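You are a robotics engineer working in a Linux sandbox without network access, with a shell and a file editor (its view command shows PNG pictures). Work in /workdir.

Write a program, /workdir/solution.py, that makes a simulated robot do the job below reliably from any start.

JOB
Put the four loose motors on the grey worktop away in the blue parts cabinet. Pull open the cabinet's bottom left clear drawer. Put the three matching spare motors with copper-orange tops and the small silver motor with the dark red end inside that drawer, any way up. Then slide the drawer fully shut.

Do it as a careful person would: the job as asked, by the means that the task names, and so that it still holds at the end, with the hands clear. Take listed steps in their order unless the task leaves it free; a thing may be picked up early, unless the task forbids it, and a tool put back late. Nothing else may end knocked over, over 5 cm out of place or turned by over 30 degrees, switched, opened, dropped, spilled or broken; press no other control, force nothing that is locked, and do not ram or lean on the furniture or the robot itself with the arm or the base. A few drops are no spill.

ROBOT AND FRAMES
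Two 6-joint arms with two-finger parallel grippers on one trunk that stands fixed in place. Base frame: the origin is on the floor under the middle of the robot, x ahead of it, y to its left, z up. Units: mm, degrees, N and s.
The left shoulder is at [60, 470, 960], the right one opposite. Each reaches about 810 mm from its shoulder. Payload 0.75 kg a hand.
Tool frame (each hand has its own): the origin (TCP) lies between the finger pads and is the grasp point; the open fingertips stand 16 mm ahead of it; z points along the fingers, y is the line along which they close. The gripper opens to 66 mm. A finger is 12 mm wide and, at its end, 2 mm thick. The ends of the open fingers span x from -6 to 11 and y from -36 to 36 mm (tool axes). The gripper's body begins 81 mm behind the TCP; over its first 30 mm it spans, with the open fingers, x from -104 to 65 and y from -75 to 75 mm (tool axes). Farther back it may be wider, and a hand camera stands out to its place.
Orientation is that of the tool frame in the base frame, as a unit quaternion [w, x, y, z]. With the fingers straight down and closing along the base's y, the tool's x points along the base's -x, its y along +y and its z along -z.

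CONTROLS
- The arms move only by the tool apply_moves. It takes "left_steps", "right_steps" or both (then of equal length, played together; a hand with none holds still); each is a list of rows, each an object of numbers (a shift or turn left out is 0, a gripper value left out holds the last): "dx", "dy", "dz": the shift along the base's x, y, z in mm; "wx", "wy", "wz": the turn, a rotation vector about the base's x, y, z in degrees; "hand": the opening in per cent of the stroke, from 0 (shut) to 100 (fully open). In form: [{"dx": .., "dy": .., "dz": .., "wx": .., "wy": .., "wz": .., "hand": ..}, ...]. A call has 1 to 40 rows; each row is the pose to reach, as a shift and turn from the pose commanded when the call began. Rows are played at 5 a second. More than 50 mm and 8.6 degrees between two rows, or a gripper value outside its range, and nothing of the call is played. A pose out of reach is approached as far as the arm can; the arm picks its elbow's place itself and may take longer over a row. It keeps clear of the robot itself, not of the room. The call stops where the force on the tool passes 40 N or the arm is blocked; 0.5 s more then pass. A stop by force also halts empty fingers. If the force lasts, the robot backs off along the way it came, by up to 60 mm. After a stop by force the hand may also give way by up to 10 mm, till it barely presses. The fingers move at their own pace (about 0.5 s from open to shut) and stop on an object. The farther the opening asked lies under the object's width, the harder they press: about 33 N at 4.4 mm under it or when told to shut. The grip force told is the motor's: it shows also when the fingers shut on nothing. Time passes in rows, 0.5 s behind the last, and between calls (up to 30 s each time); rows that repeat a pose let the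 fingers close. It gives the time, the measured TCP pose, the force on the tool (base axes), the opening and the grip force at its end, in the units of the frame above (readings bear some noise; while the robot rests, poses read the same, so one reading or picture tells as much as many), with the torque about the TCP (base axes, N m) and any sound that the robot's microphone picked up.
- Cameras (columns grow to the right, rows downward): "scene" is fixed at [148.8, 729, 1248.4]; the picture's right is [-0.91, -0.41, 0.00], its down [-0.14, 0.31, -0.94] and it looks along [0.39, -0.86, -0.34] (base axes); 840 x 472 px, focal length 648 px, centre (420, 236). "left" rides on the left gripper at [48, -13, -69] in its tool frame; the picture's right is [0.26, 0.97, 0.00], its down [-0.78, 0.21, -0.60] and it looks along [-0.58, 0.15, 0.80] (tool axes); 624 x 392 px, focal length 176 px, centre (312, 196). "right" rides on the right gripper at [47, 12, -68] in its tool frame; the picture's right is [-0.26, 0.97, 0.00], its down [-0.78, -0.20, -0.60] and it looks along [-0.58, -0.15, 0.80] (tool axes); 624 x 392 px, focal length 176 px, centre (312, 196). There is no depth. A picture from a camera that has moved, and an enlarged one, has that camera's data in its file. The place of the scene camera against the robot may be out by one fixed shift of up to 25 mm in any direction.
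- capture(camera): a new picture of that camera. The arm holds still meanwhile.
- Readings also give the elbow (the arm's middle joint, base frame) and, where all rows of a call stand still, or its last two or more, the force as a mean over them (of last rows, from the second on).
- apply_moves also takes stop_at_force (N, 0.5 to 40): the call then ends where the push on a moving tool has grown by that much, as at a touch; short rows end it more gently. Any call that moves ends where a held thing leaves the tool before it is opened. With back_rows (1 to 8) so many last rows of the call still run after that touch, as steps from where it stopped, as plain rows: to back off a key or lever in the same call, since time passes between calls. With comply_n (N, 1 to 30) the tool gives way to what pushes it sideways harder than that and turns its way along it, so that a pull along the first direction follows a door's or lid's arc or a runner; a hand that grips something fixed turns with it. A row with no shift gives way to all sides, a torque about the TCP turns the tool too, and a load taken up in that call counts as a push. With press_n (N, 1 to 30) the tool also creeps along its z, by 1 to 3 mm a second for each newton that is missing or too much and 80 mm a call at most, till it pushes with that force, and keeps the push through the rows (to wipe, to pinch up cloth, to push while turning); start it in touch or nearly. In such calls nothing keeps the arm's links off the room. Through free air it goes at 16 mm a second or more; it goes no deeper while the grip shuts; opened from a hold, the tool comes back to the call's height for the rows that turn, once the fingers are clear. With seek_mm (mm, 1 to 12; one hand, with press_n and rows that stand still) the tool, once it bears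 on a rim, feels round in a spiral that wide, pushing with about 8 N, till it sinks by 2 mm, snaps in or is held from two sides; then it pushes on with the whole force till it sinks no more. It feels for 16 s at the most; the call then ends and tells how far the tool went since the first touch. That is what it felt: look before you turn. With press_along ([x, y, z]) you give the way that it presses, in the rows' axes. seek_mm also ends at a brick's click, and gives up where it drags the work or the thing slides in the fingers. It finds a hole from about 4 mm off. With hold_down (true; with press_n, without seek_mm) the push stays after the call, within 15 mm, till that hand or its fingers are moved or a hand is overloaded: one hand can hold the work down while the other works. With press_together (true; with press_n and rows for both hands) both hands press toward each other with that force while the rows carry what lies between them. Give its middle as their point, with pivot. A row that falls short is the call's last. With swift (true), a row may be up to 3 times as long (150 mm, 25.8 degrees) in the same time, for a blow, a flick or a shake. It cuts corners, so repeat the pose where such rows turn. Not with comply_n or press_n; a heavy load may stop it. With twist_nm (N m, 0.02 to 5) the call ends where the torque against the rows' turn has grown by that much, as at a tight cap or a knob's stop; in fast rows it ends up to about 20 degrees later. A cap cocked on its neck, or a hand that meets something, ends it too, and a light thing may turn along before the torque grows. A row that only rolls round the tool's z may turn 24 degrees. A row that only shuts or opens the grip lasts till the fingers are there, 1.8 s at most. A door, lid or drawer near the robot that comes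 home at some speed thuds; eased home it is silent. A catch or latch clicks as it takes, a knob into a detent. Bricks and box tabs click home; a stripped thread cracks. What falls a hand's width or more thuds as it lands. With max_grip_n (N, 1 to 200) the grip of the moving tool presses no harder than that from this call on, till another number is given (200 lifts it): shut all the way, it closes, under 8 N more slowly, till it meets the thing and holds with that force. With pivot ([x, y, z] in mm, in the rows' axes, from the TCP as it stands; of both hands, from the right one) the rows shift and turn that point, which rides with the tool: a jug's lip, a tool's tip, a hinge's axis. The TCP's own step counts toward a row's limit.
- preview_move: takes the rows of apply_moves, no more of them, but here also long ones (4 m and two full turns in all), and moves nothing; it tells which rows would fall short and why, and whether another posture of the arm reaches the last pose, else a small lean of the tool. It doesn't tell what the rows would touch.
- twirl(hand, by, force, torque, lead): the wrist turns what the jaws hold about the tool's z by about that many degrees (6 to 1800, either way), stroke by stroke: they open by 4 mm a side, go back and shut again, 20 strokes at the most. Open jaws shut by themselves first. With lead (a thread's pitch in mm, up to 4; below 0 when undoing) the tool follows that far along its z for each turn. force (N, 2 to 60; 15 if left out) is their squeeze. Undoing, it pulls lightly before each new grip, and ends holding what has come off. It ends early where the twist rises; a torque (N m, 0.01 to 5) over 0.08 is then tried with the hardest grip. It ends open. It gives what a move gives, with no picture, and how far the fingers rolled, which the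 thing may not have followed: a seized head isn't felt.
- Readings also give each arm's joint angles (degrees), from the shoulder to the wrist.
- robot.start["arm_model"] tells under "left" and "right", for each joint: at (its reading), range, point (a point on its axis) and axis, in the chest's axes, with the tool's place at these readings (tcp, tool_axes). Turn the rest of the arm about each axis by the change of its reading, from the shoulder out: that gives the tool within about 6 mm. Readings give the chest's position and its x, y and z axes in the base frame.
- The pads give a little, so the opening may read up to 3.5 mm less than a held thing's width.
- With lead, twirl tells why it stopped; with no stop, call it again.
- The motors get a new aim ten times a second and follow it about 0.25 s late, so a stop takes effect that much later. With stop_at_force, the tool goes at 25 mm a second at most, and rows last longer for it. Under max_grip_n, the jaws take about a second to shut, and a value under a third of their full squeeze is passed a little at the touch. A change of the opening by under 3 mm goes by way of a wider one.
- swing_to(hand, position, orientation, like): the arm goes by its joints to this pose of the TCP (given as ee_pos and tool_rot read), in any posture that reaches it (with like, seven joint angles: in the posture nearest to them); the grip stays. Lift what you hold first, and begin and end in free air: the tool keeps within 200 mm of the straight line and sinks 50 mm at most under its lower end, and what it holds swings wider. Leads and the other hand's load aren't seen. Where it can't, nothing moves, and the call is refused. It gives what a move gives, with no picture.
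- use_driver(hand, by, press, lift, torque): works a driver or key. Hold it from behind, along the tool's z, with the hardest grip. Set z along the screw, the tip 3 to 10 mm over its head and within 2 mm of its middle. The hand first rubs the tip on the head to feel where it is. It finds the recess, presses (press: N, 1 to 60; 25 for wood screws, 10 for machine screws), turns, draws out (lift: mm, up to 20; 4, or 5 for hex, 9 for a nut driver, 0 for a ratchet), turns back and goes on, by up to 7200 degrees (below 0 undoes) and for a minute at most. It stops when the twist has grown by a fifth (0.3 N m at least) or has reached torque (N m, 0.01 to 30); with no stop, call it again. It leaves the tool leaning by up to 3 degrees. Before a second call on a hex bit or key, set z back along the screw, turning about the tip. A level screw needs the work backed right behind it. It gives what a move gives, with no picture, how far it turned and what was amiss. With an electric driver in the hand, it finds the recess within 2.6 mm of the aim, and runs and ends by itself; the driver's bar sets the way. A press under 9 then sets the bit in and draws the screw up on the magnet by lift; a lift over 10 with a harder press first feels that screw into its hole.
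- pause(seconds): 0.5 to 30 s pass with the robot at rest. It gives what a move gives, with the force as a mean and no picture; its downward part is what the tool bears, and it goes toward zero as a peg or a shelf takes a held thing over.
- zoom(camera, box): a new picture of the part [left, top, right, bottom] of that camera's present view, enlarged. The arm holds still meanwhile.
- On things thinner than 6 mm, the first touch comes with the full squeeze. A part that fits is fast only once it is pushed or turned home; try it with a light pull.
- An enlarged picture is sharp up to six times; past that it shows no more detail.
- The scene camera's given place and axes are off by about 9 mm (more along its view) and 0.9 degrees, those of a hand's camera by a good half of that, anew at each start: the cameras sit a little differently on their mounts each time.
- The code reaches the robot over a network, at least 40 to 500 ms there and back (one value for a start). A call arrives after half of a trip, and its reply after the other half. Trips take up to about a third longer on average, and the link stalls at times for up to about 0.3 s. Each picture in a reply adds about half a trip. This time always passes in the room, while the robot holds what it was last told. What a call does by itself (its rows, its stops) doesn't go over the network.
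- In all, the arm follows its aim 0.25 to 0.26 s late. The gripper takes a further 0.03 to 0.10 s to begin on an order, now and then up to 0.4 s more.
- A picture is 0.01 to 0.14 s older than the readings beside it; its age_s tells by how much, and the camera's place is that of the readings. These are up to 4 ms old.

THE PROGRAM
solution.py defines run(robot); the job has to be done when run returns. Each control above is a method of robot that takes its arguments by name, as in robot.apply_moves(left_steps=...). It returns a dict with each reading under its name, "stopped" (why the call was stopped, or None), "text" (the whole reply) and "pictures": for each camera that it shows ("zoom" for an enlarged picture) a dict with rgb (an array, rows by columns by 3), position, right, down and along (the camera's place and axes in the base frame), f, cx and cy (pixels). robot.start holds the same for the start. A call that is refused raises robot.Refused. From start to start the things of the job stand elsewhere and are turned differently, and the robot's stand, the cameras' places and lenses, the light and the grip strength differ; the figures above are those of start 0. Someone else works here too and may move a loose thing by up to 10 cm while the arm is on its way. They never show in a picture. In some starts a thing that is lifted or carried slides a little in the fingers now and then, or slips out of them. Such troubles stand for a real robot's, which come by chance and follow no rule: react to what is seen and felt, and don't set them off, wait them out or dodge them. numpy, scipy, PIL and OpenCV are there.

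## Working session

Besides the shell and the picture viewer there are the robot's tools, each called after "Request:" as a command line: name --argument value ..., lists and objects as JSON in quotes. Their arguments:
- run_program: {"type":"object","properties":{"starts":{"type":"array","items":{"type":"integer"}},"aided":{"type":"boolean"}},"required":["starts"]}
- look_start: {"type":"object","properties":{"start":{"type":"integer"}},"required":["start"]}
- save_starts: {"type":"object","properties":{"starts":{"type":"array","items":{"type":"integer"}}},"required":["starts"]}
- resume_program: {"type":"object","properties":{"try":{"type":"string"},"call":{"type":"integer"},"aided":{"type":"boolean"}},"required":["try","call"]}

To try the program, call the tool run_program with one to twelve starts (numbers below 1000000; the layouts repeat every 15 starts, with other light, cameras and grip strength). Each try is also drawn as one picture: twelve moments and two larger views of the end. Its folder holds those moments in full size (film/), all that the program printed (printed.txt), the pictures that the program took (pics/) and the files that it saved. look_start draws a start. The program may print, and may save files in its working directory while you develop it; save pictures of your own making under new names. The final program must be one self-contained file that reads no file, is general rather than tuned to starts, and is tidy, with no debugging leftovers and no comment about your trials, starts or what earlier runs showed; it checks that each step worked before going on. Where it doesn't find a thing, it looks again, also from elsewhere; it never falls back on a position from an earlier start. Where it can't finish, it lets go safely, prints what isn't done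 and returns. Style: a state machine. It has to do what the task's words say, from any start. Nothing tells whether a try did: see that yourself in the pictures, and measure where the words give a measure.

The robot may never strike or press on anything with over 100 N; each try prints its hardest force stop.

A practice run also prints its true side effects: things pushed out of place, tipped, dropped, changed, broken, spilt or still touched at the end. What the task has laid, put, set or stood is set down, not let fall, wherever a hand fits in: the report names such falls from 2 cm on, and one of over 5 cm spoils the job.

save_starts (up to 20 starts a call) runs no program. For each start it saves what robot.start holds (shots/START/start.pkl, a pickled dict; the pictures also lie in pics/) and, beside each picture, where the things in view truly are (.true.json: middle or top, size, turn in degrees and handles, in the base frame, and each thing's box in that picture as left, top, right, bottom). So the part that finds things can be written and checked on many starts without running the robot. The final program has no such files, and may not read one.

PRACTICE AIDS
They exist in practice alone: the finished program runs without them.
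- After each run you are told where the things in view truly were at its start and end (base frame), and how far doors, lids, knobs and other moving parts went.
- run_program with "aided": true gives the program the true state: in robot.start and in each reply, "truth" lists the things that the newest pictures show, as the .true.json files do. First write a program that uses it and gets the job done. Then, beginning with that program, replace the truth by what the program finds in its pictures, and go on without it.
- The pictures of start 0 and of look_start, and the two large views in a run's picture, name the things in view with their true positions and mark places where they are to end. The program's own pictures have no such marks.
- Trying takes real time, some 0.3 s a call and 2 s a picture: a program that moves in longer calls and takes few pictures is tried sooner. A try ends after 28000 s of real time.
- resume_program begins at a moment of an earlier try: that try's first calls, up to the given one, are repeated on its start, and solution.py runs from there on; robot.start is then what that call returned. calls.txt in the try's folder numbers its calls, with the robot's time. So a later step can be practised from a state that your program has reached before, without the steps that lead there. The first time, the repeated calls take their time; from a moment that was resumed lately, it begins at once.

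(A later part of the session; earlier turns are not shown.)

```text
truly, at the start (base frame, mm): bottom left parts cabinet drawer middle [715.0, 206.0, 820.0], slid to 0.0 (shut 0.0, open 125.0); spare motor middle [351.0, 267.0, 799.0], turned 20.0 degrees; spare motor middle [420.0, 30.0, 799.0], turned 137.0 degrees; spare motor middle [524.0, 220.0, 799.0], turned 120.0 degrees; small brushed motor middle [481.0, 129.0, 792.0], turned -19.0 degrees; pen pot middle [420.0, -120.0, 829.0], turned -90.0 degrees; kitchen scale tare button middle [268.0, 414.0, 769.0], slid to -0.0 (shut 0.0, open 2.0); kitchen scale middle [350.0, 475.0, 759.0], turned -86.0 degrees; top left parts cabinet drawer middle [715.0, 206.0, 1015.0], slid to 0.0 (shut 0.0, open 125.0); pencil middle [550.0, 68.0, 784.0], turned -78.0 degrees; steel parts dish middle [545.0, 500.0, 767.0], turned -90.0 degrees; middle left parts cabinet drawer middle [715.0, 206.0, 917.0], slid to 0.0 (shut 0.0, open 125.0); test button middle [413.0, 593.0, 771.0], slid to -0.0 (shut 0.0, open 3.0); top second parts cabinet drawer middle [715.0, 109.0, 1015.0], slid to 0.0 (shut 0.0, open 125.0); top right parts cabinet drawer middle [715.0, -85.0, 1015.0], slid to 0.0 (shut 0.0, open 125.0); top third parts cabinet drawer middle [715.0, 12.0, 1015.0], slid to 0.0 (shut 0.0, open 125.0)
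truly, at the end (base frame, mm): bottom left parts cabinet drawer middle [715.0, 206.0, 820.0], slid to -0.0 (shut 0.0, open 125.0); spare motor middle [714.0, 205.0, 812.0], turned 47.0 degrees; bottom left parts cabinet drawer inside top [717.0, 206.0, 792.0], turned -90.0 degrees; spare motor middle [768.0, 207.0, 812.0], turned 167.0 degrees; spare motor middle [741.0, 205.0, 812.0], turned 107.0 degrees; small brushed motor middle [674.0, 204.0, 803.0], turned -90.0 degrees; pencil middle [550.0, 68.0, 784.0], turned -78.0 degrees; top left parts cabinet drawer middle [715.0, 206.0, 1015.0], slid to 0.0 (shut 0.0, open 125.0); top second parts cabinet drawer middle [715.0, 109.0, 1015.0], slid to 0.0 (shut 0.0, open 125.0); middle left parts cabinet drawer middle [715.0, 206.0, 917.0], slid to 0.0 (shut 0.0, open 125.0); middle second parts cabinet drawer middle [715.0, 109.0, 917.0], slid to 0.0 (shut 0.0, open 125.0); pen pot middle [420.0, -120.0, 829.0], turned -90.0 degrees; top third parts cabinet drawer middle [715.0, 12.0, 1015.0], slid to 0.0 (shut 0.0, open 125.0); kitchen scale tare button middle [268.0, 414.0, 769.0], slid to -0.0 (shut 0.0, open 2.0); middle third parts cabinet drawer middle [715.0, 12.0, 917.0], slid to 0.0 (shut 0.0, open 125.0); small servo middle [697.0, 107.0, 806.0], turned -80.0 degrees
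truly, parts that move: bottom left parts cabinet drawer slides from 0 (shut) to 125 (open) mm: 0 at the start, 0 to 124.8 on the way, -0 at the end; kitchen scale tare button slides from 0 (shut) to 2 (open) mm: -0 at the start, -0 to -0 on the way, -0 at the end; top left parts cabinet drawer slides from 0 (shut) to 125 (open) mm: 0 at the start, 0 to 0 on the way, 0 at the end; middle left parts cabinet drawer slides from 0 (shut) to 125 (open) mm: 0 at the start, 0 to 0 on the way, 0 at the end; test button slides from 0 (shut) to 3 (open) mm: -0 at the start, -0 to -0 on the way, -0 at the end; top second parts cabinet drawer slides from 0 (shut) to 125 (open) mm: 0 at the start, 0 to 0 on the way, 0 at the end; top right parts cabinet drawer slides from 0 (shut) to 125 (open) mm: 0 at the start, 0 to 0 on the way, 0 at the end; top third parts cabinet drawer slides from 0 (shut) to 125 (open) mm: 0 at the start, 0 to 0 on the way, 0 at the end
Done: four motors in the drawer, the drawer shut.

start 6460: the program ran to its end; ended at 395 s after 210 calls; force stops 0; side effects: none; picture: runs/020_start6460/film.png
truly, at the start (base frame, mm): bottom left parts cabinet drawer middle [715.0, 205.0, 820.0], slid to 0.0 (shut 0.0, open 125.0); spare motor middle [394.0, 239.0, 799.0], turned -47.0 degrees; spare motor middle [388.0, 119.0, 799.0], turned -60.0 degrees; spare motor middle [467.0, 154.0, 799.0], turned -65.0 degrees; small brushed motor middle [504.0, 97.0, 792.0], turned -90.0 degrees; pen pot middle [420.0, -120.0, 829.0], turned -90.0 degrees; kitchen scale tare button middle [268.0, 414.0, 769.0], slid to -0.0 (shut 0.0, open 2.0); kitchen scale middle [350.0, 475.0, 759.0], turned -86.0 degrees; pencil middle [550.0, 72.0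, 784.0], turned -78.0 degrees; top left parts cabinet drawer middle [715.0, 205.0, 1015.0], slid to 0.0 (shut 0.0, open 125.0); top third parts cabinet drawer middle [715.0, 11.0, 1015.0], slid to 0.0 (shut 0.0, open 125.0); top right parts cabinet drawer middle [715.0, -86.0, 1015.0], slid to 0.0 (shut 0.0, open 125.0); middle left parts cabinet drawer middle [715.0, 205.0, 917.0], slid to 0.0 (shut 0.0, open 125.0); top second parts cabinet drawer middle [715.0, 108.0, 1015.0], slid to 0.0 (shut 0.0, open 125.0); middle third parts cabinet drawer middle [715.0, 11.0, 917.0], slid to 0.0 (shut 0.0, open 125.0); middle right parts cabinet drawer middle [715.0, -86.0, 917.0], slid to 0.0 (shut 0.0, open 125.0)
truly, at the end (base frame, mm): bottom left parts cabinet drawer middle [715.0, 205.0, 820.0], slid to -0.0 (shut 0.0, open 125.0); spare motor middle [676.0, 205.0, 812.0], turned -45.0 degrees; spare motor middle [712.0, 205.0, 812.0], turned -41.0 degrees; spare motor middle [767.0, 208.0, 812.0], turned -40.0 degrees; small brushed motor middle [740.0, 207.0, 803.0], turned -85.0 degrees; pencil middle [550.0, 72.0, 784.0], turned -78.0 degrees; top left parts cabinet drawer middle [715.0, 205.0, 1015.0], slid to 0.0 (shut 0.0, open 125.0); top second parts cabinet drawer middle [715.0, 108.0, 1015.0], slid to 0.0 (shut 0.0, open 125.0); middle left parts cabinet drawer middle [715.0, 205.0, 917.0], slid to 0.0 (shut 0.0, open 125.0); middle second parts cabinet drawer middle [715.0, 108.0, 917.0], slid to 0.0 (shut 0.0, open 125.0); pen pot middle [420.0, -120.0, 829.0], turned -90.0 degrees; top third parts cabinet drawer middle [715.0, 11.0, 1015.0], slid to 0.0 (shut 0.0, open 125.0); middle third parts cabinet drawer middle [715.0, 11.0, 917.0], slid to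 0.0 (shut 0.0, open 125.0); small servo middle [697.0, 106.0, 806.0], turned -80.0 degrees; bottom second parts cabinet drawer middle [715.0, 108.0, 820.0], slid to 0.0 (shut 0.0, open 125.0); top drawer middle [511.0, 60.0, 668.0], slid to 0.0 (shut 0.0, open 365.0)
truly, parts that move: bottom left parts cabinet drawer slides from 0 (shut) to 125 (open) mm: 0 at the start, 0 to 124.8 on the way, -0 at the end; kitchen scale tare button slides from 0 (shut) to 2 (open) mm: -0 at the start, -0 to -0 on the way, -0 at the end; top left parts cabinet drawer slides from 0 (shut) to 125 (open) mm: 0 at the start, 0 to 0 on the way, 0 at the end; top third parts cabinet drawer slides from 0 (shut) to 125 (open) mm: 0 at the start, 0 to 0 on the way, 0 at the end; top right parts cabinet drawer slides from 0 (shut) to 125 (open) mm: 0 at the start, 0 to 0 on the way, 0 at the end; middle left parts cabinet drawer slides from 0 (shut) to 125 (open) mm: 0 at the start, 0 to 0 on the way, 0 at the end; top second parts cabinet drawer slides from 0 (shut) to 125 (open) mm: 0 at the start, 0 to 0 on the way, 0 at the end; middle third parts cabinet drawer slides from 0 (shut) to 125 (open) mm: 0 at the start, 0 to 0 on the way, 0 at the end
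Done: four motors in the drawer, the drawer shut.

start 7571: the program ran to its end; ended at 380 s after 194 calls; force stops 0; side effects: none; picture: runs/020_start7571/film.png
truly, at the start (base frame, mm): bottom left parts cabinet drawer middle [715.0, 206.0, 820.0], slid to 0.0 (shut 0.0, open 125.0); spare motor middle [335.0, 215.0, 799.0], turned -47.0 degrees; spare motor middle [407.0, 87.0, 799.0], turned 122.0 degrees; spare motor middle [482.0, 157.0, 799.0], turned 174.0 degrees; small brushed motor middle [504.0, 113.0, 792.0], turned -90.0 degrees; pen pot middle [420.0, -120.0, 829.0], turned -90.0 degrees; kitchen scale tare button middle [268.0, 414.0, 769.0], slid to -0.0 (shut 0.0, open 2.0); kitchen scale middle [350.0, 475.0, 759.0], turned -86.0 degrees; pencil middle [550.0, 88.0, 784.0], turned -78.0 degrees; top left parts cabinet drawer middle [715.0, 206.0, 1015.0], slid to 0.0 (shut 0.0, open 125.0); middle left parts cabinet drawer middle [715.0, 206.0, 917.0], slid to 0.0 (shut 0.0, open 125.0); top second parts cabinet drawer middle [715.0, 109.0, 1015.0], slid to 0.0 (shut 0.0, open 125.0); top third parts cabinet drawer middle [715.0, 12.0, 1015.0], slid to 0.0 (shut 0.0, open 125.0); top right parts cabinet drawer middle [715.0, -85.0, 1015.0], slid to 0.0 (shut 0.0, open 125.0); middle second parts cabinet drawer middle [715.0, 109.0, 917.0], slid to 0.0 (shut 0.0, open 125.0); steel parts dish middle [545.0, 500.0, 767.0], turned -90.0 degrees
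truly, at the end (base frame, mm): bottom left parts cabinet drawer middle [715.0, 206.0, 820.0], slid to -0.0 (shut 0.0, open 125.0); spare motor middle [738.0, 208.0, 812.0], turned -34.0 degrees; bottom left parts cabinet drawer inside top [717.0, 206.0, 792.0], turned -90.0 degrees; spare motor middle [765.0, 210.0, 812.0], turned 145.0 degrees; spare motor middle [711.0, 205.0, 812.0], turned 177.0 degrees; small brushed motor middle [670.0, 208.0, 803.0], turned -90.0 degrees; pencil middle [550.0, 88.0, 784.0], turned -78.0 degrees; top left parts cabinet drawer middle [715.0, 206.0, 1015.0], slid to 0.0 (shut 0.0, open 125.0); top second parts cabinet drawer middle [715.0, 109.0, 1015.0], slid to 0.0 (shut 0.0, open 125.0); middle left parts cabinet drawer middle [715.0, 206.0, 917.0], slid to 0.0 (shut 0.0, open 125.0); middle second parts cabinet drawer middle [715.0, 109.0, 917.0], slid to 0.0 (shut 0.0, open 125.0); pen pot middle [420.0, -120.0, 829.0], turned -90.0 degrees; top third parts cabinet drawer middle [715.0, 12.0, 1015.0], slid to 0.0 (shut 0.0, open 125.0); middle third parts cabinet drawer middle [715.0, 12.0, 917.0], slid to 0.0 (shut 0.0, open 125.0); small servo middle [697.0, 107.0, 806.0], turned -80.0 degrees; bottom second parts cabinet drawer middle [715.0, 109.0, 820.0], slid to 0.0 (shut 0.0, open 125.0)
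truly, parts that move: bottom left parts cabinet drawer slides from 0 (shut) to 125 (open) mm: 0 at the start, 0 to 124.8 on the way, -0 at the end; kitchen scale tare button slides from 0 (shut) to 2 (open) mm: -0 at the start, -0 to -0 on the way, -0 at the end; top left parts cabinet drawer slides from 0 (shut) to 125 (open) mm: 0 at the start, 0 to 0 on the way, 0 at the end; middle left parts cabinet drawer slides from 0 (shut) to 125 (open) mm: 0 at the start, 0 to 0 on the way, 0 at the end; top second parts cabinet drawer slides from 0 (shut) to 125 (open) mm: 0 at the start, 0 to 0 on the way, 0 at the end; top third parts cabinet drawer slides from 0 (shut) to 125 (open) mm: 0 at the start, 0 to 0 on the way, 0 at the end; top right parts cabinet drawer slides from 0 (shut) to 125 (open) mm: 0 at the start, 0 to 0 on the way, 0 at the end; middle second parts cabinet drawer slides from 0 (shut) to 125 (open) mm: 0 at the start, 0 to 0 on the way, 0 at the end
Done: four motors in the drawer, the drawer shut.

start 8682: the program ran to its end; ended at 342 s after 190 calls; force stops 0; side effects: none; picture: runs/020_start8682/film.png
truly, at the start (base frame, mm): bottom left parts cabinet drawer middle [715.0, 205.0, 820.0], slid to 0.0 (shut 0.0, open 125.0); spare motor middle [387.0, 60.0, 799.0], turned -80.0 degrees; bottom left parts cabinet drawer inside top [717.0, 205.0, 792.0], turned -90.0 degrees; spare motor middle [423.0, 10.0, 799.0], turned -100.0 degrees; spare motor middle [484.0, 127.0, 799.0], turned 130.0 degrees; small brushed motor middle [504.0, 57.0, 792.0], turned -90.0 degrees; pen pot middle [420.0, -120.0, 829.0], turned -90.0 degrees; kitchen scale tare button middle [268.0, 414.0, 769.0], slid to -0.0 (shut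 0.0, open 2.0); kitchen scale middle [350.0, 475.0, 759.0], turned -86.0 degrees; pencil middle [550.0, 32.0, 784.0], turned -78.0 degrees; top left parts cabinet drawer middle [715.0, 205.0, 1015.0], slid to 0.0 (shut 0.0, open 125.0); top second parts cabinet drawer middle [715.0, 108.0, 1015.0], slid to 0.0 (shut 0.0, open 125.0); middle left parts cabinet drawer middle [715.0, 205.0, 917.0], slid to 0.0 (shut 0.0, open 125.0); top right parts cabinet drawer middle [715.0, -86.0, 1015.0], slid to 0.0 (shut 0.0, open 125.0); top third parts cabinet drawer middle [715.0, 11.0, 1015.0], slid to 0.0 (shut 0.0, open 125.0)
truly, at the end (base frame, mm): bottom left parts cabinet drawer middle [715.0, 205.0, 820.0], slid to -0.0 (shut 0.0, open 125.0); spare motor middle [743.0, 208.0, 812.0], turned -42.0 degrees; bottom left parts cabinet drawer inside top [717.0, 205.0, 792.0], turned -90.0 degrees; spare motor middle [715.0, 206.0, 812.0], turned -74.0 degrees; spare motor middle [770.0, 204.0, 812.0], turned 128.0 degrees; small brushed motor middle [673.0, 207.0, 803.0], turned -90.0 degrees; pencil middle [550.0, 32.0, 784.0], turned -78.0 degrees; top left parts cabinet drawer middle [715.0, 205.0, 1015.0], slid to 0.0 (shut 0.0, open 125.0); top second parts cabinet drawer middle [715.0, 108.0, 1015.0], slid to 0.0 (shut 0.0, open 125.0); middle left parts cabinet drawer middle [715.0, 205.0, 917.0], slid to 0.0 (shut 0.0, open 125.0); pen pot middle [420.0, -120.0, 829.0], turned -90.0 degrees; middle second parts cabinet drawer middle [715.0, 108.0, 917.0], slid to 0.0 (shut 0.0, open 125.0); top third parts cabinet drawer middle [715.0, 11.0, 1015.0], slid to 0.0 (shut 0.0, open 125.0); middle third parts cabinet drawer middle [715.0, 11.0, 917.0], slid to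 0.0 (shut 0.0, open 125.0); small servo middle [697.0, 106.0, 806.0], turned -80.0 degrees; bottom second parts cabinet drawer middle [715.0, 108.0, 820.0], slid to 0.0 (shut 0.0, open 125.0)
truly, parts that move: bottom left parts cabinet drawer slides from 0 (shut) to 125 (open) mm: 0 at the start, 0 to 124.8 on the way, -0 at the end; kitchen scale tare button slides from 0 (shut) to 2 (open) mm: -0 at the start, -0 to -0 on the way, -0 at the end; top left parts cabinet drawer slides from 0 (shut) to 125 (open) mm: 0 at the start, 0 to 0 on the way, 0 at the end; top second parts cabinet drawer slides from 0 (shut) to 125 (open) mm: 0 at the start, 0 to 0 on the way, 0 at the end; middle left parts cabinet drawer slides from 0 (shut) to 125 (open) mm: 0 at the start, 0 to 0 on the way, 0 at the end; top right parts cabinet drawer slides from 0 (shut) to 125 (open) mm: 0 at the start, 0 to 0 on the way, 0 at the end; top third parts cabinet drawer slides from 0 (shut) to 125 (open) mm: 0 at the start, 0 to 0 on the way, 0 at the end; middle second parts cabinet drawer slides from 0 (shut) to 125 (open) mm: 0 at the start, 0 to 0 on the way, 0 at the end
Done: four motors in the drawer, the drawer shut.

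start 9793: the program ran to its end; ended at 332 s after 194 calls; force stops 0; side effects: none; picture: runs/020_start9793/film.png
truly, at the start (base frame, mm): bottom left parts cabinet drawer middle [715.0, 205.0, 820.0], slid to 0.0 (shut 0.0, open 125.0); spare motor middle [411.0, 242.0, 799.0], turned -49.0 degrees; spare motor middle [369.0, 82.0, 799.0], turned -124.0 degrees; spare motor middle [429.0, 123.0, 799.0], turned -135.0 degrees; small brushed motor middle [504.0, 68.0, 792.0], turned -90.0 degrees; pen pot middle [420.0, -120.0, 829.0], turned -90.0 degrees; kitchen scale tare button middle [268.0, 414.0, 769.0], slid to -0.0 (shut 0.0, open 2.0); top left parts cabinet drawer middle [715.0, 205.0, 1015.0], slid to 0.0 (shut 0.0, open 125.0); pencil middle [550.0, 43.0, 784.0], turned -78.0 degrees; top second parts cabinet drawer middle [715.0, 108.0, 1015.0], slid to 0.0 (shut 0.0, open 125.0); kitchen scale middle [350.0, 475.0, 759.0], turned -86.0 degrees; middle left parts cabinet drawer middle [715.0, 205.0, 917.0], slid to 0.0 (shut 0.0, open 125.0); middle second parts cabinet drawer middle [715.0, 108.0, 917.0], slid to 0.0 (shut 0.0, open 125.0); top right parts cabinet drawer middle [715.0, -86.0, 1015.0], slid to 0.0 (shut 0.0, open 125.0); top third parts cabinet drawer middle [715.0, 11.0, 1015.0], slid to 0.0 (shut 0.0, open 125.0)
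truly, at the end (base frame, mm): bottom left parts cabinet drawer middle [715.0, 205.0, 820.0], slid to -0.0 (shut 0.0, open 125.0); spare motor middle [673.0, 205.0, 812.0], turned -45.0 degrees; spare motor middle [736.0, 205.0, 812.0], turned -100.0 degrees; spare motor middle [763.0, 208.0, 812.0], turned -118.0 degrees; small brushed motor middle [708.0, 209.0, 803.0], turned -89.0 degrees; pencil middle [550.0, 43.0, 784.0], turned -78.0 degrees; top left parts cabinet drawer middle [715.0, 205.0, 1015.0], slid to 0.0 (shut 0.0, open 125.0); top second parts cabinet drawer middle [715.0, 108.0, 1015.0], slid to 0.0 (shut 0.0, open 125.0); middle left parts cabinet drawer middle [715.0, 205.0, 917.0], slid to 0.0 (shut 0.0, open 125.0); middle second parts cabinet drawer middle [715.0, 108.0, 917.0], slid to 0.0 (shut 0.0, open 125.0); pen pot middle [420.0, -120.0, 829.0], turned -90.0 degrees; top third parts cabinet drawer middle [715.0, 11.0, 1015.0], slid to 0.0 (shut 0.0, open 125.0); middle third parts cabinet drawer middle [715.0, 11.0, 917.0], slid to 0.0 (shut 0.0, open 125.0); bottom second parts cabinet drawer middle [715.0, 108.0, 820.0], slid to 0.0 (shut 0.0, open 125.0); top drawer middle [511.0, 60.0, 668.0], slid to 0.0 (shut 0.0, open 365.0); kitchen scale middle [350.0, 475.0, 759.0], turned -86.0 degrees
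truly, parts that move: bottom left parts cabinet drawer slides from 0 (shut) to 125 (open) mm: 0 at the start, 0 to 124.8 on the way, -0 at the end; kitchen scale tare button slides from 0 (shut) to 2 (open) mm: -0 at the start, -0 to -0 on the way, -0 at the end; top left parts cabinet drawer slides from 0 (shut) to 125 (open) mm: 0 at the start, 0 to 0 on the way, 0 at the end; top second parts cabinet drawer slides from 0 (shut) to 125 (open) mm: 0 at the start, 0 to 0 on the way, 0 at the end; middle left parts cabinet drawer slides from 0 (shut) to 125 (open) mm: 0 at the start, 0 to 0 on the way, 0 at the end; middle second parts cabinet drawer slides from 0 (shut) to 125 (open) mm: 0 at the start, 0 to 0 on the way, 0 at the end; top right parts cabinet drawer slides from 0 (shut) to 125 (open) mm: 0 at the start, 0 to 0 on the way, 0 at the end; top third parts cabinet drawer slides from 0 (shut) to 125 (open) mm: 0 at the start, 0 to 0 on the way, 0 at the end
Done: four motors in the drawer, the drawer shut.

start 10804: the program ran to its end; ended at 346 s after 209 calls; force stops 0; side effects: none; picture: runs/020_start10804/film.png
truly, at the start (base frame, mm): bottom left parts cabinet drawer middle [715.0, 206.0, 820.0], slid to 0.0 (shut 0.0, open 125.0); spare motor middle [351.0, 267.0, 799.0], turned 20.0 degrees; bottom left parts cabinet drawer inside top [716.0, 206.0, 792.0], turned -90.0 degrees; spare motor middle [420.0, 30.0, 799.0], turned 137.0 degrees; spare motor middle [524.0, 220.0, 799.0], turned 120.0 degrees; small brushed motor middle [481.0, 129.0, 792.0], turned -19.0 degrees; kitchen scale tare button middle [268.0, 414.0, 769.0], slid to -0.0 (shut 0.0, open 2.0); kitchen scale middle [350.0, 475.0, 759.0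], turned -86.0 degrees; sprung minus contact middle [368.0, 599.0, 776.0], slid to -0.0 (shut 0.0, open 5.0); test button middle [413.0, 593.0, 771.0], slid to -0.0 (shut 0.0, open 3.0); pen pot middle [420.0, -120.0, 829.0], turned -90.0 degrees; top left parts cabinet drawer middle [715.0, 206.0, 1015.0], slid to 0.0 (shut 0.0, open 125.0); steel parts dish middle [545.0, 500.0, 767.0], turned -90.0 degrees; cell tester middle [400.0, 620.0, 765.0], turned -99.0 degrees; bench brush middle [250.0, 640.0, 764.0], turned -80.0 degrees; aa battery middle [494.0, 600.0, 757.0], turned -70.0 degrees
truly, at the end (base frame, mm): bottom left parts cabinet drawer middle [715.0, 206.0, 820.0], slid to -0.0 (shut 0.0, open 125.0); spare motor middle [714.0, 205.0, 812.0], turned 23.0 degrees; bottom left parts cabinet drawer inside top [717.0, 206.0, 792.0], turned -90.0 degrees; spare motor middle [769.0, 208.0, 812.0], turned 171.0 degrees; spare motor middle [742.0, 206.0, 812.0], turned 111.0 degrees; small brushed motor middle [674.0, 205.0, 803.0], turned -88.0 degrees; pencil middle [550.0, 68.0, 784.0], turned -78.0 degrees; top left parts cabinet drawer middle [715.0, 206.0, 1015.0], slid to 0.0 (shut 0.0, open 125.0); top second parts cabinet drawer middle [715.0, 109.0, 1015.0], slid to 0.0 (shut 0.0, open 125.0); middle left parts cabinet drawer middle [715.0, 206.0, 917.0], slid to 0.0 (shut 0.0, open 125.0); middle second parts cabinet drawer middle [715.0, 109.0, 917.0], slid to 0.0 (shut 0.0, open 125.0); pen pot middle [420.0, -120.0, 829.0], turned -90.0 degrees; top third parts cabinet drawer middle [715.0, 12.0, 1015.0], slid to 0.0 (shut 0.0, open 125.0); kitchen scale tare button middle [268.0, 414.0, 769.0], slid to -0.0 (shut 0.0, open 2.0); middle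 third parts cabinet drawer middle [715.0, 12.0, 917.0], slid to 0.0 (shut 0.0, open 125.0); small servo middle [697.0, 107.0, 806.0], turned -80.0 degrees
truly, parts that move: bottom left parts cabinet drawer slides from 0 (shut) to 125 (open) mm: 0 at the start, 0 to 124.8 on the way, -0 at the end; kitchen scale tare button slides from 0 (shut) to 2 (open) mm: -0 at the start, -0 to -0 on the way, -0 at the end; sprung minus contact slides from 0 (shut) to 5 (open) mm: -0 at the start, -0 to -0 on the way, -0 at the end; test button slides from 0 (shut) to 3 (open) mm: -0 at the start, -0 to -0 on the way, -0 at the end; top left parts cabinet drawer slides from 0 (shut) to 125 (open) mm: 0 at the start, 0 to 0 on the way, 0 at the end; top second parts cabinet drawer slides from 0 (shut) to 125 (open) mm: 0 at the start, 0 to 0 on the way, 0 at the end; middle left parts cabinet drawer slides from 0 (shut) to 125 (open) mm: 0 at the start, 0 to 0 on the way, 0 at the end; middle second parts cabinet drawer slides from 0 (shut) to 125 (open) mm: 0 at the start, 0 to 0 on the way, 0 at the end
Done: four motors in the drawer, the drawer shut.

start 11915: the program ran to its end; ended at 312 s after 193 calls; force stops 0; side effects: none; picture: runs/020_start11915/film.png
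truly, at the start (base frame, mm): bottom left parts cabinet drawer middle [715.0, 255.0, 820.0], slid to 0.0 (shut 0.0, open 125.0); spare motor middle [331.0, 204.0, 799.0], turned 2.0 degrees; bottom left parts cabinet drawer inside top [717.0, 255.0, 792.0], turned -90.0 degrees; spare motor middle [459.0, 95.0, 799.0], turned -69.0 degrees; spare motor middle [488.0, 236.0, 799.0], turned 8.0 degrees; small brushed motor middle [490.0, 169.0, 792.0], turned 157.0 degrees; pen pot middle [420.0, -70.0, 829.0], turned -90.0 degrees; top left parts cabinet drawer middle [715.0, 255.0, 1015.0], slid to 0.0 (shut 0.0, open 125.0); kitchen scale tare button middle [268.0, 464.0, 769.0], slid to -0.0 (shut 0.0, open 2.0); pencil middle [550.0, 164.0, 784.0], turned -78.0 degrees; top right parts cabinet drawer middle [715.0, -36.0, 1015.0], slid to 0.0 (shut 0.0, open 125.0); top second parts cabinet drawer middle [715.0, 158.0, 1015.0], slid to 0.0 (shut 0.0, open 125.0); top third parts cabinet drawer middle [715.0, 61.0, 1015.0], slid to 0.0 (shut 0.0, open 125.0)
truly, at the end (base frame, mm): bottom left parts cabinet drawer middle [715.0, 255.0, 820.0], slid to -0.0 (shut 0.0, open 125.0); spare motor middle [714.0, 255.0, 812.0], turned 19.0 degrees; bottom left parts cabinet drawer inside top [717.0, 255.0, 792.0], turned -90.0 degrees; spare motor middle [769.0, 259.0, 812.0], turned -40.0 degrees; spare motor middle [742.0, 255.0, 812.0], turned -10.0 degrees; small brushed motor middle [674.0, 259.0, 803.0], turned 90.0 degrees; pencil middle [550.0, 164.0, 784.0], turned -78.0 degrees; top left parts cabinet drawer middle [715.0, 255.0, 1015.0], slid to 0.0 (shut 0.0, open 125.0); top second parts cabinet drawer middle [715.0, 158.0, 1015.0], slid to 0.0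 (shut 0.0, open 125.0); middle left parts cabinet drawer middle [715.0, 255.0, 917.0], slid to 0.0 (shut 0.0, open 125.0); middle second parts cabinet drawer middle [715.0, 158.0, 917.0], slid to 0.0 (shut 0.0, open 125.0); pen pot middle [420.0, -70.0, 829.0], turned -90.0 degrees; top third parts cabinet drawer middle [715.0, 61.0, 1015.0], slid to 0.0 (shut 0.0, open 125.0); middle third parts cabinet drawer middle [715.0, 61.0, 917.0], slid to 0.0 (shut 0.0, open 125.0); small servo middle [697.0, 156.0, 806.0], turned -80.0 degrees; bottom second parts cabinet drawer middle [715.0, 158.0, 820.0], slid to 0.0 (shut 0.0, open 125.0)
truly, parts that move: bottom left parts cabinet drawer slides from 0 (shut) to 125 (open) mm: 0 at the start, 0 to 124.8 on the way, -0 at the end; top left parts cabinet drawer slides from 0 (shut) to 125 (open) mm: 0 at the start, 0 to 0 on the way, 0 at the end; kitchen scale tare button slides from 0 (shut) to 2 (open) mm: -0 at the start, -0 to -0 on the way, -0 at the end; top right parts cabinet drawer slides from 0 (shut) to 125 (open) mm: 0 at the start, 0 to 0 on the way, 0 at the end; top second parts cabinet drawer slides from 0 (shut) to 125 (open) mm: 0 at the start, 0 to 0 on the way, 0 at the end; top third parts cabinet drawer slides from 0 (shut) to 125 (open) mm: 0 at the start, 0 to 0 on the way, 0 at the end; middle second parts cabinet drawer slides from 0 (shut) to 125 (open) mm: 0 at the start, 0 to 0 on the way, 0 at the end; middle third parts cabinet drawer slides from 0 (shut) to 125 (open) mm: 0 at the start, 0 to 0 on the way, 0 at the end
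Done: four motors in the drawer, the drawer shut.

start 12026: the program ran to its end; ended at 441 s after 248 calls; force stops 0; side effects: none; picture: runs/020_start12026/film.png
truly, at the start (base frame, mm): bottom left parts cabinet drawer middle [715.0, 205.0, 820.0], slid to 0.0 (shut 0.0, open 125.0); spare motor middle [335.0, 215.0, 799.0], turned -47.0 degrees; spare motor middle [407.0, 87.0, 799.0], turned 122.0 degrees; spare motor middle [482.0, 157.0, 799.0], turned 174.0 degrees; small brushed motor middle [504.0, 113.0, 792.0], turned -90.0 degrees; pen pot middle [420.0, -120.0, 829.0], turned -90.0 degrees; kitchen scale tare button middle [268.0, 414.0, 769.0], slid to -0.0 (shut 0.0, open 2.0); pencil middle [550.0, 88.0, 784.0], turned -78.0 degrees; top left parts cabinet drawer middle [715.0, 205.0, 1015.0], slid to 0.0 (shut 0.0, open 125.0); kitchen scale middle [350.0, 475.0, 759.0], turned -86.0 degrees; top third parts cabinet drawer middle [715.0, 11.0, 1015.0], slid to 0.0 (shut 0.0, open 125.0); top right parts cabinet drawer middle [715.0, -86.0, 1015.0], slid to 0.0 (shut 0.0, open 125.0); top second parts cabinet drawer middle [715.0, 108.0, 1015.0], slid to 0.0 (shut 0.0, open 125.0); middle third parts cabinet drawer middle [715.0, 11.0, 917.0], slid to 0.0 (shut 0.0, open 125.0); middle right parts cabinet drawer middle [715.0, -86.0, 917.0], slid to 0.0 (shut 0.0, open 125.0)
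truly, at the end (base frame, mm): bottom left parts cabinet drawer middle [715.0, 205.0, 820.0], slid to -0.0 (shut 0.0, open 125.0); spare motor middle [717.0, 205.0, 812.0], turned -40.0 degrees; spare motor middle [751.0, 206.0, 806.0], turned 96.0 degrees; spare motor middle [682.0, 207.0, 812.0], turned 173.0 degrees; small brushed motor middle [696.0, 183.0, 803.0], turned -33.0 degrees; pencil middle [550.0, 88.0, 784.0], turned -78.0 degrees; top left parts cabinet drawer middle [715.0, 205.0, 1015.0], slid to 0.0 (shut 0.0, open 125.0); top second parts cabinet drawer middle [715.0, 108.0, 1015.0], slid to 0.0 (shut 0.0, open 125.0); middle left parts cabinet drawer middle [715.0, 205.0, 917.0], slid to 0.0 (shut 0.0, open 125.0); middle second parts cabinet drawer middle [715.0, 108.0, 917.0], slid to 0.0 (shut 0.0, open 125.0); pen pot middle [420.0, -120.0, 829.0], turned -90.0 degrees; top third parts cabinet drawer middle [715.0, 11.0, 1015.0], slid to 0.0 (shut 0.0, open 125.0); middle third parts cabinet drawer middle [715.0, 11.0, 917.0], slid to 0.0 (shut 0.0, open 125.0); small servo middle [697.0, 106.0, 806.0], turned -80.0 degrees; bottom second parts cabinet drawer middle [715.0, 108.0, 820.0], slid to 0.0 (shut 0.0, open 125.0); top drawer middle [511.0, 60.0, 668.0], slid to 0.0 (shut 0.0, open 365.0)
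truly, parts that move: bottom left parts cabinet drawer slides from 0 (shut) to 125 (open) mm: 0 at the start, 0 to 124.8 on the way, -0 at the end; kitchen scale tare button slides from 0 (shut) to 2 (open) mm: -0 at the start, -0 to -0 on the way, -0 at the end; top left parts cabinet drawer slides from 0 (shut) to 125 (open) mm: 0 at the start, 0 to 0 on the way, 0 at the end; top third parts cabinet drawer slides from 0 (shut) to 125 (open) mm: 0 at the start, 0 to 0 on the way, 0 at the end; top right parts cabinet drawer slides from 0 (shut) to 125 (open) mm: 0 at the start, 0 to 0 on the way, 0 at the end; top second parts cabinet drawer slides from 0 (shut) to 125 (open) mm: 0 at the start, 0 to 0 on the way, 0 at the end; middle third parts cabinet drawer slides from 0 (shut) to 125 (open) mm: 0 at the start, 0 to 0 on the way, 0 at the end; middle right parts cabinet drawer slides from 0 (shut) to 125 (open) mm: 0 at the start, 0 to 0 on the way, 0 at the end
Trouble in stow: the motor slipped out of the fingers
Done: four motors in the drawer, the drawer shut.

start 13147: the program ran to its end; ended at 306 s after 192 calls; force stops 0; side effects: none; picture: runs/020_start13147/film.png
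truly, at the start (base frame, mm): bottom left parts cabinet drawer middle [715.0, 206.0, 820.0], slid to 0.0 (shut 0.0, open 125.0); spare motor middle [353.0, 148.0, 799.0], turned 106.0 degrees; spare motor middle [367.0, -9.0, 799.0], turned -25.0 degrees; spare motor middle [444.0, 88.0, 799.0], turned -26.0 degrees; small brushed motor middle [461.0, 15.0, 792.0], turned -90.0 degrees; pen pot middle [420.0, -120.0, 829.0], turned -90.0 degrees; kitchen scale tare button middle [268.0, 414.0, 769.0], slid to -0.0 (shut 0.0, open 2.0); kitchen scale middle [350.0, 475.0, 759.0], turned -86.0 degrees; pencil middle [508.0, -10.0, 784.0], turned -78.0 degrees; top left parts cabinet drawer middle [715.0, 206.0, 1015.0], slid to 0.0 (shut 0.0, open 125.0); middle left parts cabinet drawer middle [715.0, 206.0, 917.0], slid to 0.0 (shut 0.0, open 125.0); sprung minus contact middle [368.0, 599.0, 776.0], slid to -0.0 (shut 0.0, open 5.0); steel parts dish middle [545.0, 500.0, 767.0], turned -90.0 degrees; test button middle [413.0, 593.0, 771.0], slid to -0.0 (shut 0.0, open 3.0); top second parts cabinet drawer middle [715.0, 109.0, 1015.0], slid to 0.0 (shut 0.0, open 125.0); top right parts cabinet drawer middle [715.0, -85.0, 1015.0], slid to 0.0 (shut 0.0, open 125.0)
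truly, at the end (base frame, mm): bottom left parts cabinet drawer middle [715.0, 206.0, 820.0], slid to -0.0 (shut 0.0, open 125.0); spare motor middle [713.0, 206.0, 812.0], turned 127.0 degrees; bottom left parts cabinet drawer inside top [717.0, 206.0, 792.0], turned -90.0 degrees; spare motor middle [741.0, 204.0, 812.0], turned 7.0 degrees; spare motor middle [767.0, 201.0, 812.0], turned 7.0 degrees; small brushed motor middle [674.0, 202.0, 803.0], turned -90.0 degrees; pencil middle [508.0, -10.0, 784.0], turned -78.0 degrees; top left parts cabinet drawer middle [715.0, 206.0, 1015.0], slid to 0.0 (shut 0.0, open 125.0); top second parts cabinet drawer middle [715.0, 109.0, 1015.0], slid to 0.0 (shut 0.0, open 125.0); middle left parts cabinet drawer middle [715.0, 206.0, 917.0], slid to 0.0 (shut 0.0, open 125.0); middle second parts cabinet drawer middle [715.0, 109.0, 917.0], slid to 0.0 (shut 0.0, open 125.0); pen pot middle [420.0, -120.0, 829.0], turned -90.0 degrees; top third parts cabinet drawer middle [715.0, 12.0, 1015.0], slid to 0.0 (shut 0.0, open 125.0); middle third parts cabinet drawer middle [715.0, 12.0, 917.0], slid to 0.0 (shut 0.0, open 125.0); small servo middle [697.0, 107.0, 806.0], turned -80.0 degrees; bottom second parts cabinet drawer middle [715.0, 109.0, 820.0], slid to 0.0 (shut 0.0, open 125.0)
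truly, parts that move: bottom left parts cabinet drawer slides from 0 (shut) to 125 (open) mm: 0 at the start, 0 to 124.8 on the way, -0 at the end; kitchen scale tare button slides from 0 (shut) to 2 (open) mm: -0 at the start, -0 to -0 on the way, -0 at the end; top left parts cabinet drawer slides from 0 (shut) to 125 (open) mm: 0 at the start, 0 to 0 on the way, 0 at the end; middle left parts cabinet drawer slides from 0 (shut) to 125 (open) mm: 0 at the start, 0 to 0 on the way, 0 at the end; sprung minus contact slides from 0 (shut) to 5 (open) mm: -0 at the start, -0 to -0 on the way, -0 at the end; test button slides from 0 (shut) to 3 (open) mm: -0 at the start, -0 to -0 on the way, -0 at the end; top second parts cabinet drawer slides from 0 (shut) to 125 (open) mm: 0 at the start, 0 to 0 on the way, 0 at the end; top right parts cabinet drawer slides from 0 (shut) to 125 (open) mm: 0 at the start, 0 to 0 on the way, 0 at the end
Done: four motors in the drawer, the drawer shut.
```

```bash
cd /workdir; cmp solution.py dev/final_1.py && echo same; ls runs/020_start12026 runs/020_start12026/film; cat runs/020_start12026/printed.txt; grep -n -i -E "stop|left the|thud|slip|leaves" runs/020_start12026/calls.txt | cut -c1-260 | head; sed -n 1,3p runs/020_start12026/calls.txt | cut -c1-300; grep -l -i -E "Trouble|Not done" runs/01[89]_*/printed.txt runs/020_*/printed.txt
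```

```text
same
runs/020_start12026:
calls.txt
film
film.png
pics
printed.txt
solution.py

runs/020_start12026/film:
00_0s.png
01_25s.png
02_42s.png
03_72s.png
04_99s.png
05_125s.png
06_161s.png
07_188s.png
08_245s.png
09_307s.png
10_361s.png
11_441s.png
Trouble in stow: the motor slipped out of the fingers
Done: four motors in the drawer, the drawer shut.
1 1.3 s apply_moves
2 2.8 s apply_moves
3 8.1 s apply_moves
runs/018_start109/printed.txt
runs/019_start117/printed.txt
runs/020_start12026/printed.txt
```

View /workdir/runs/020_start12026/film.png

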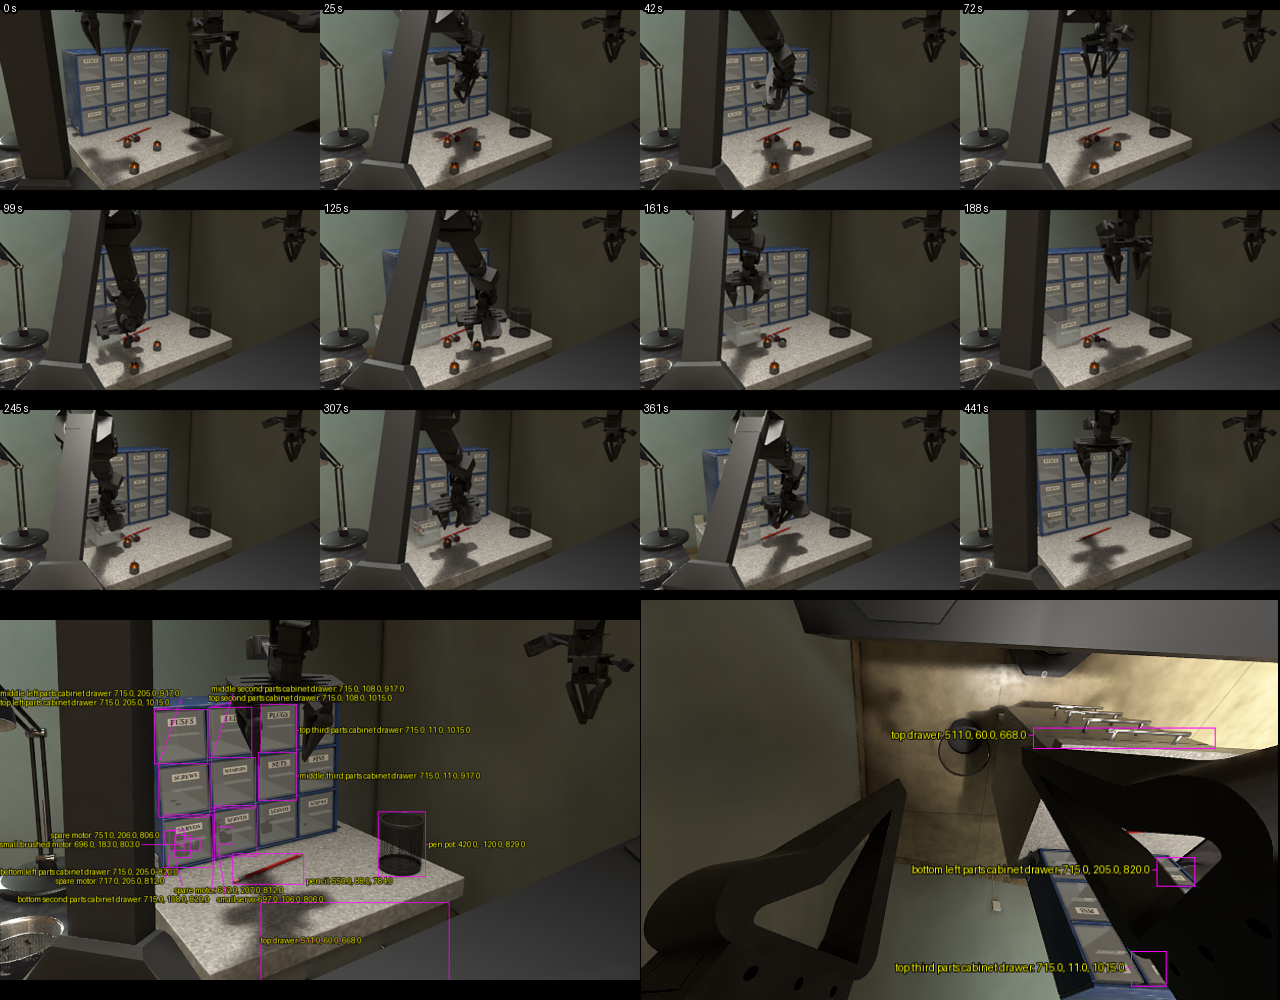

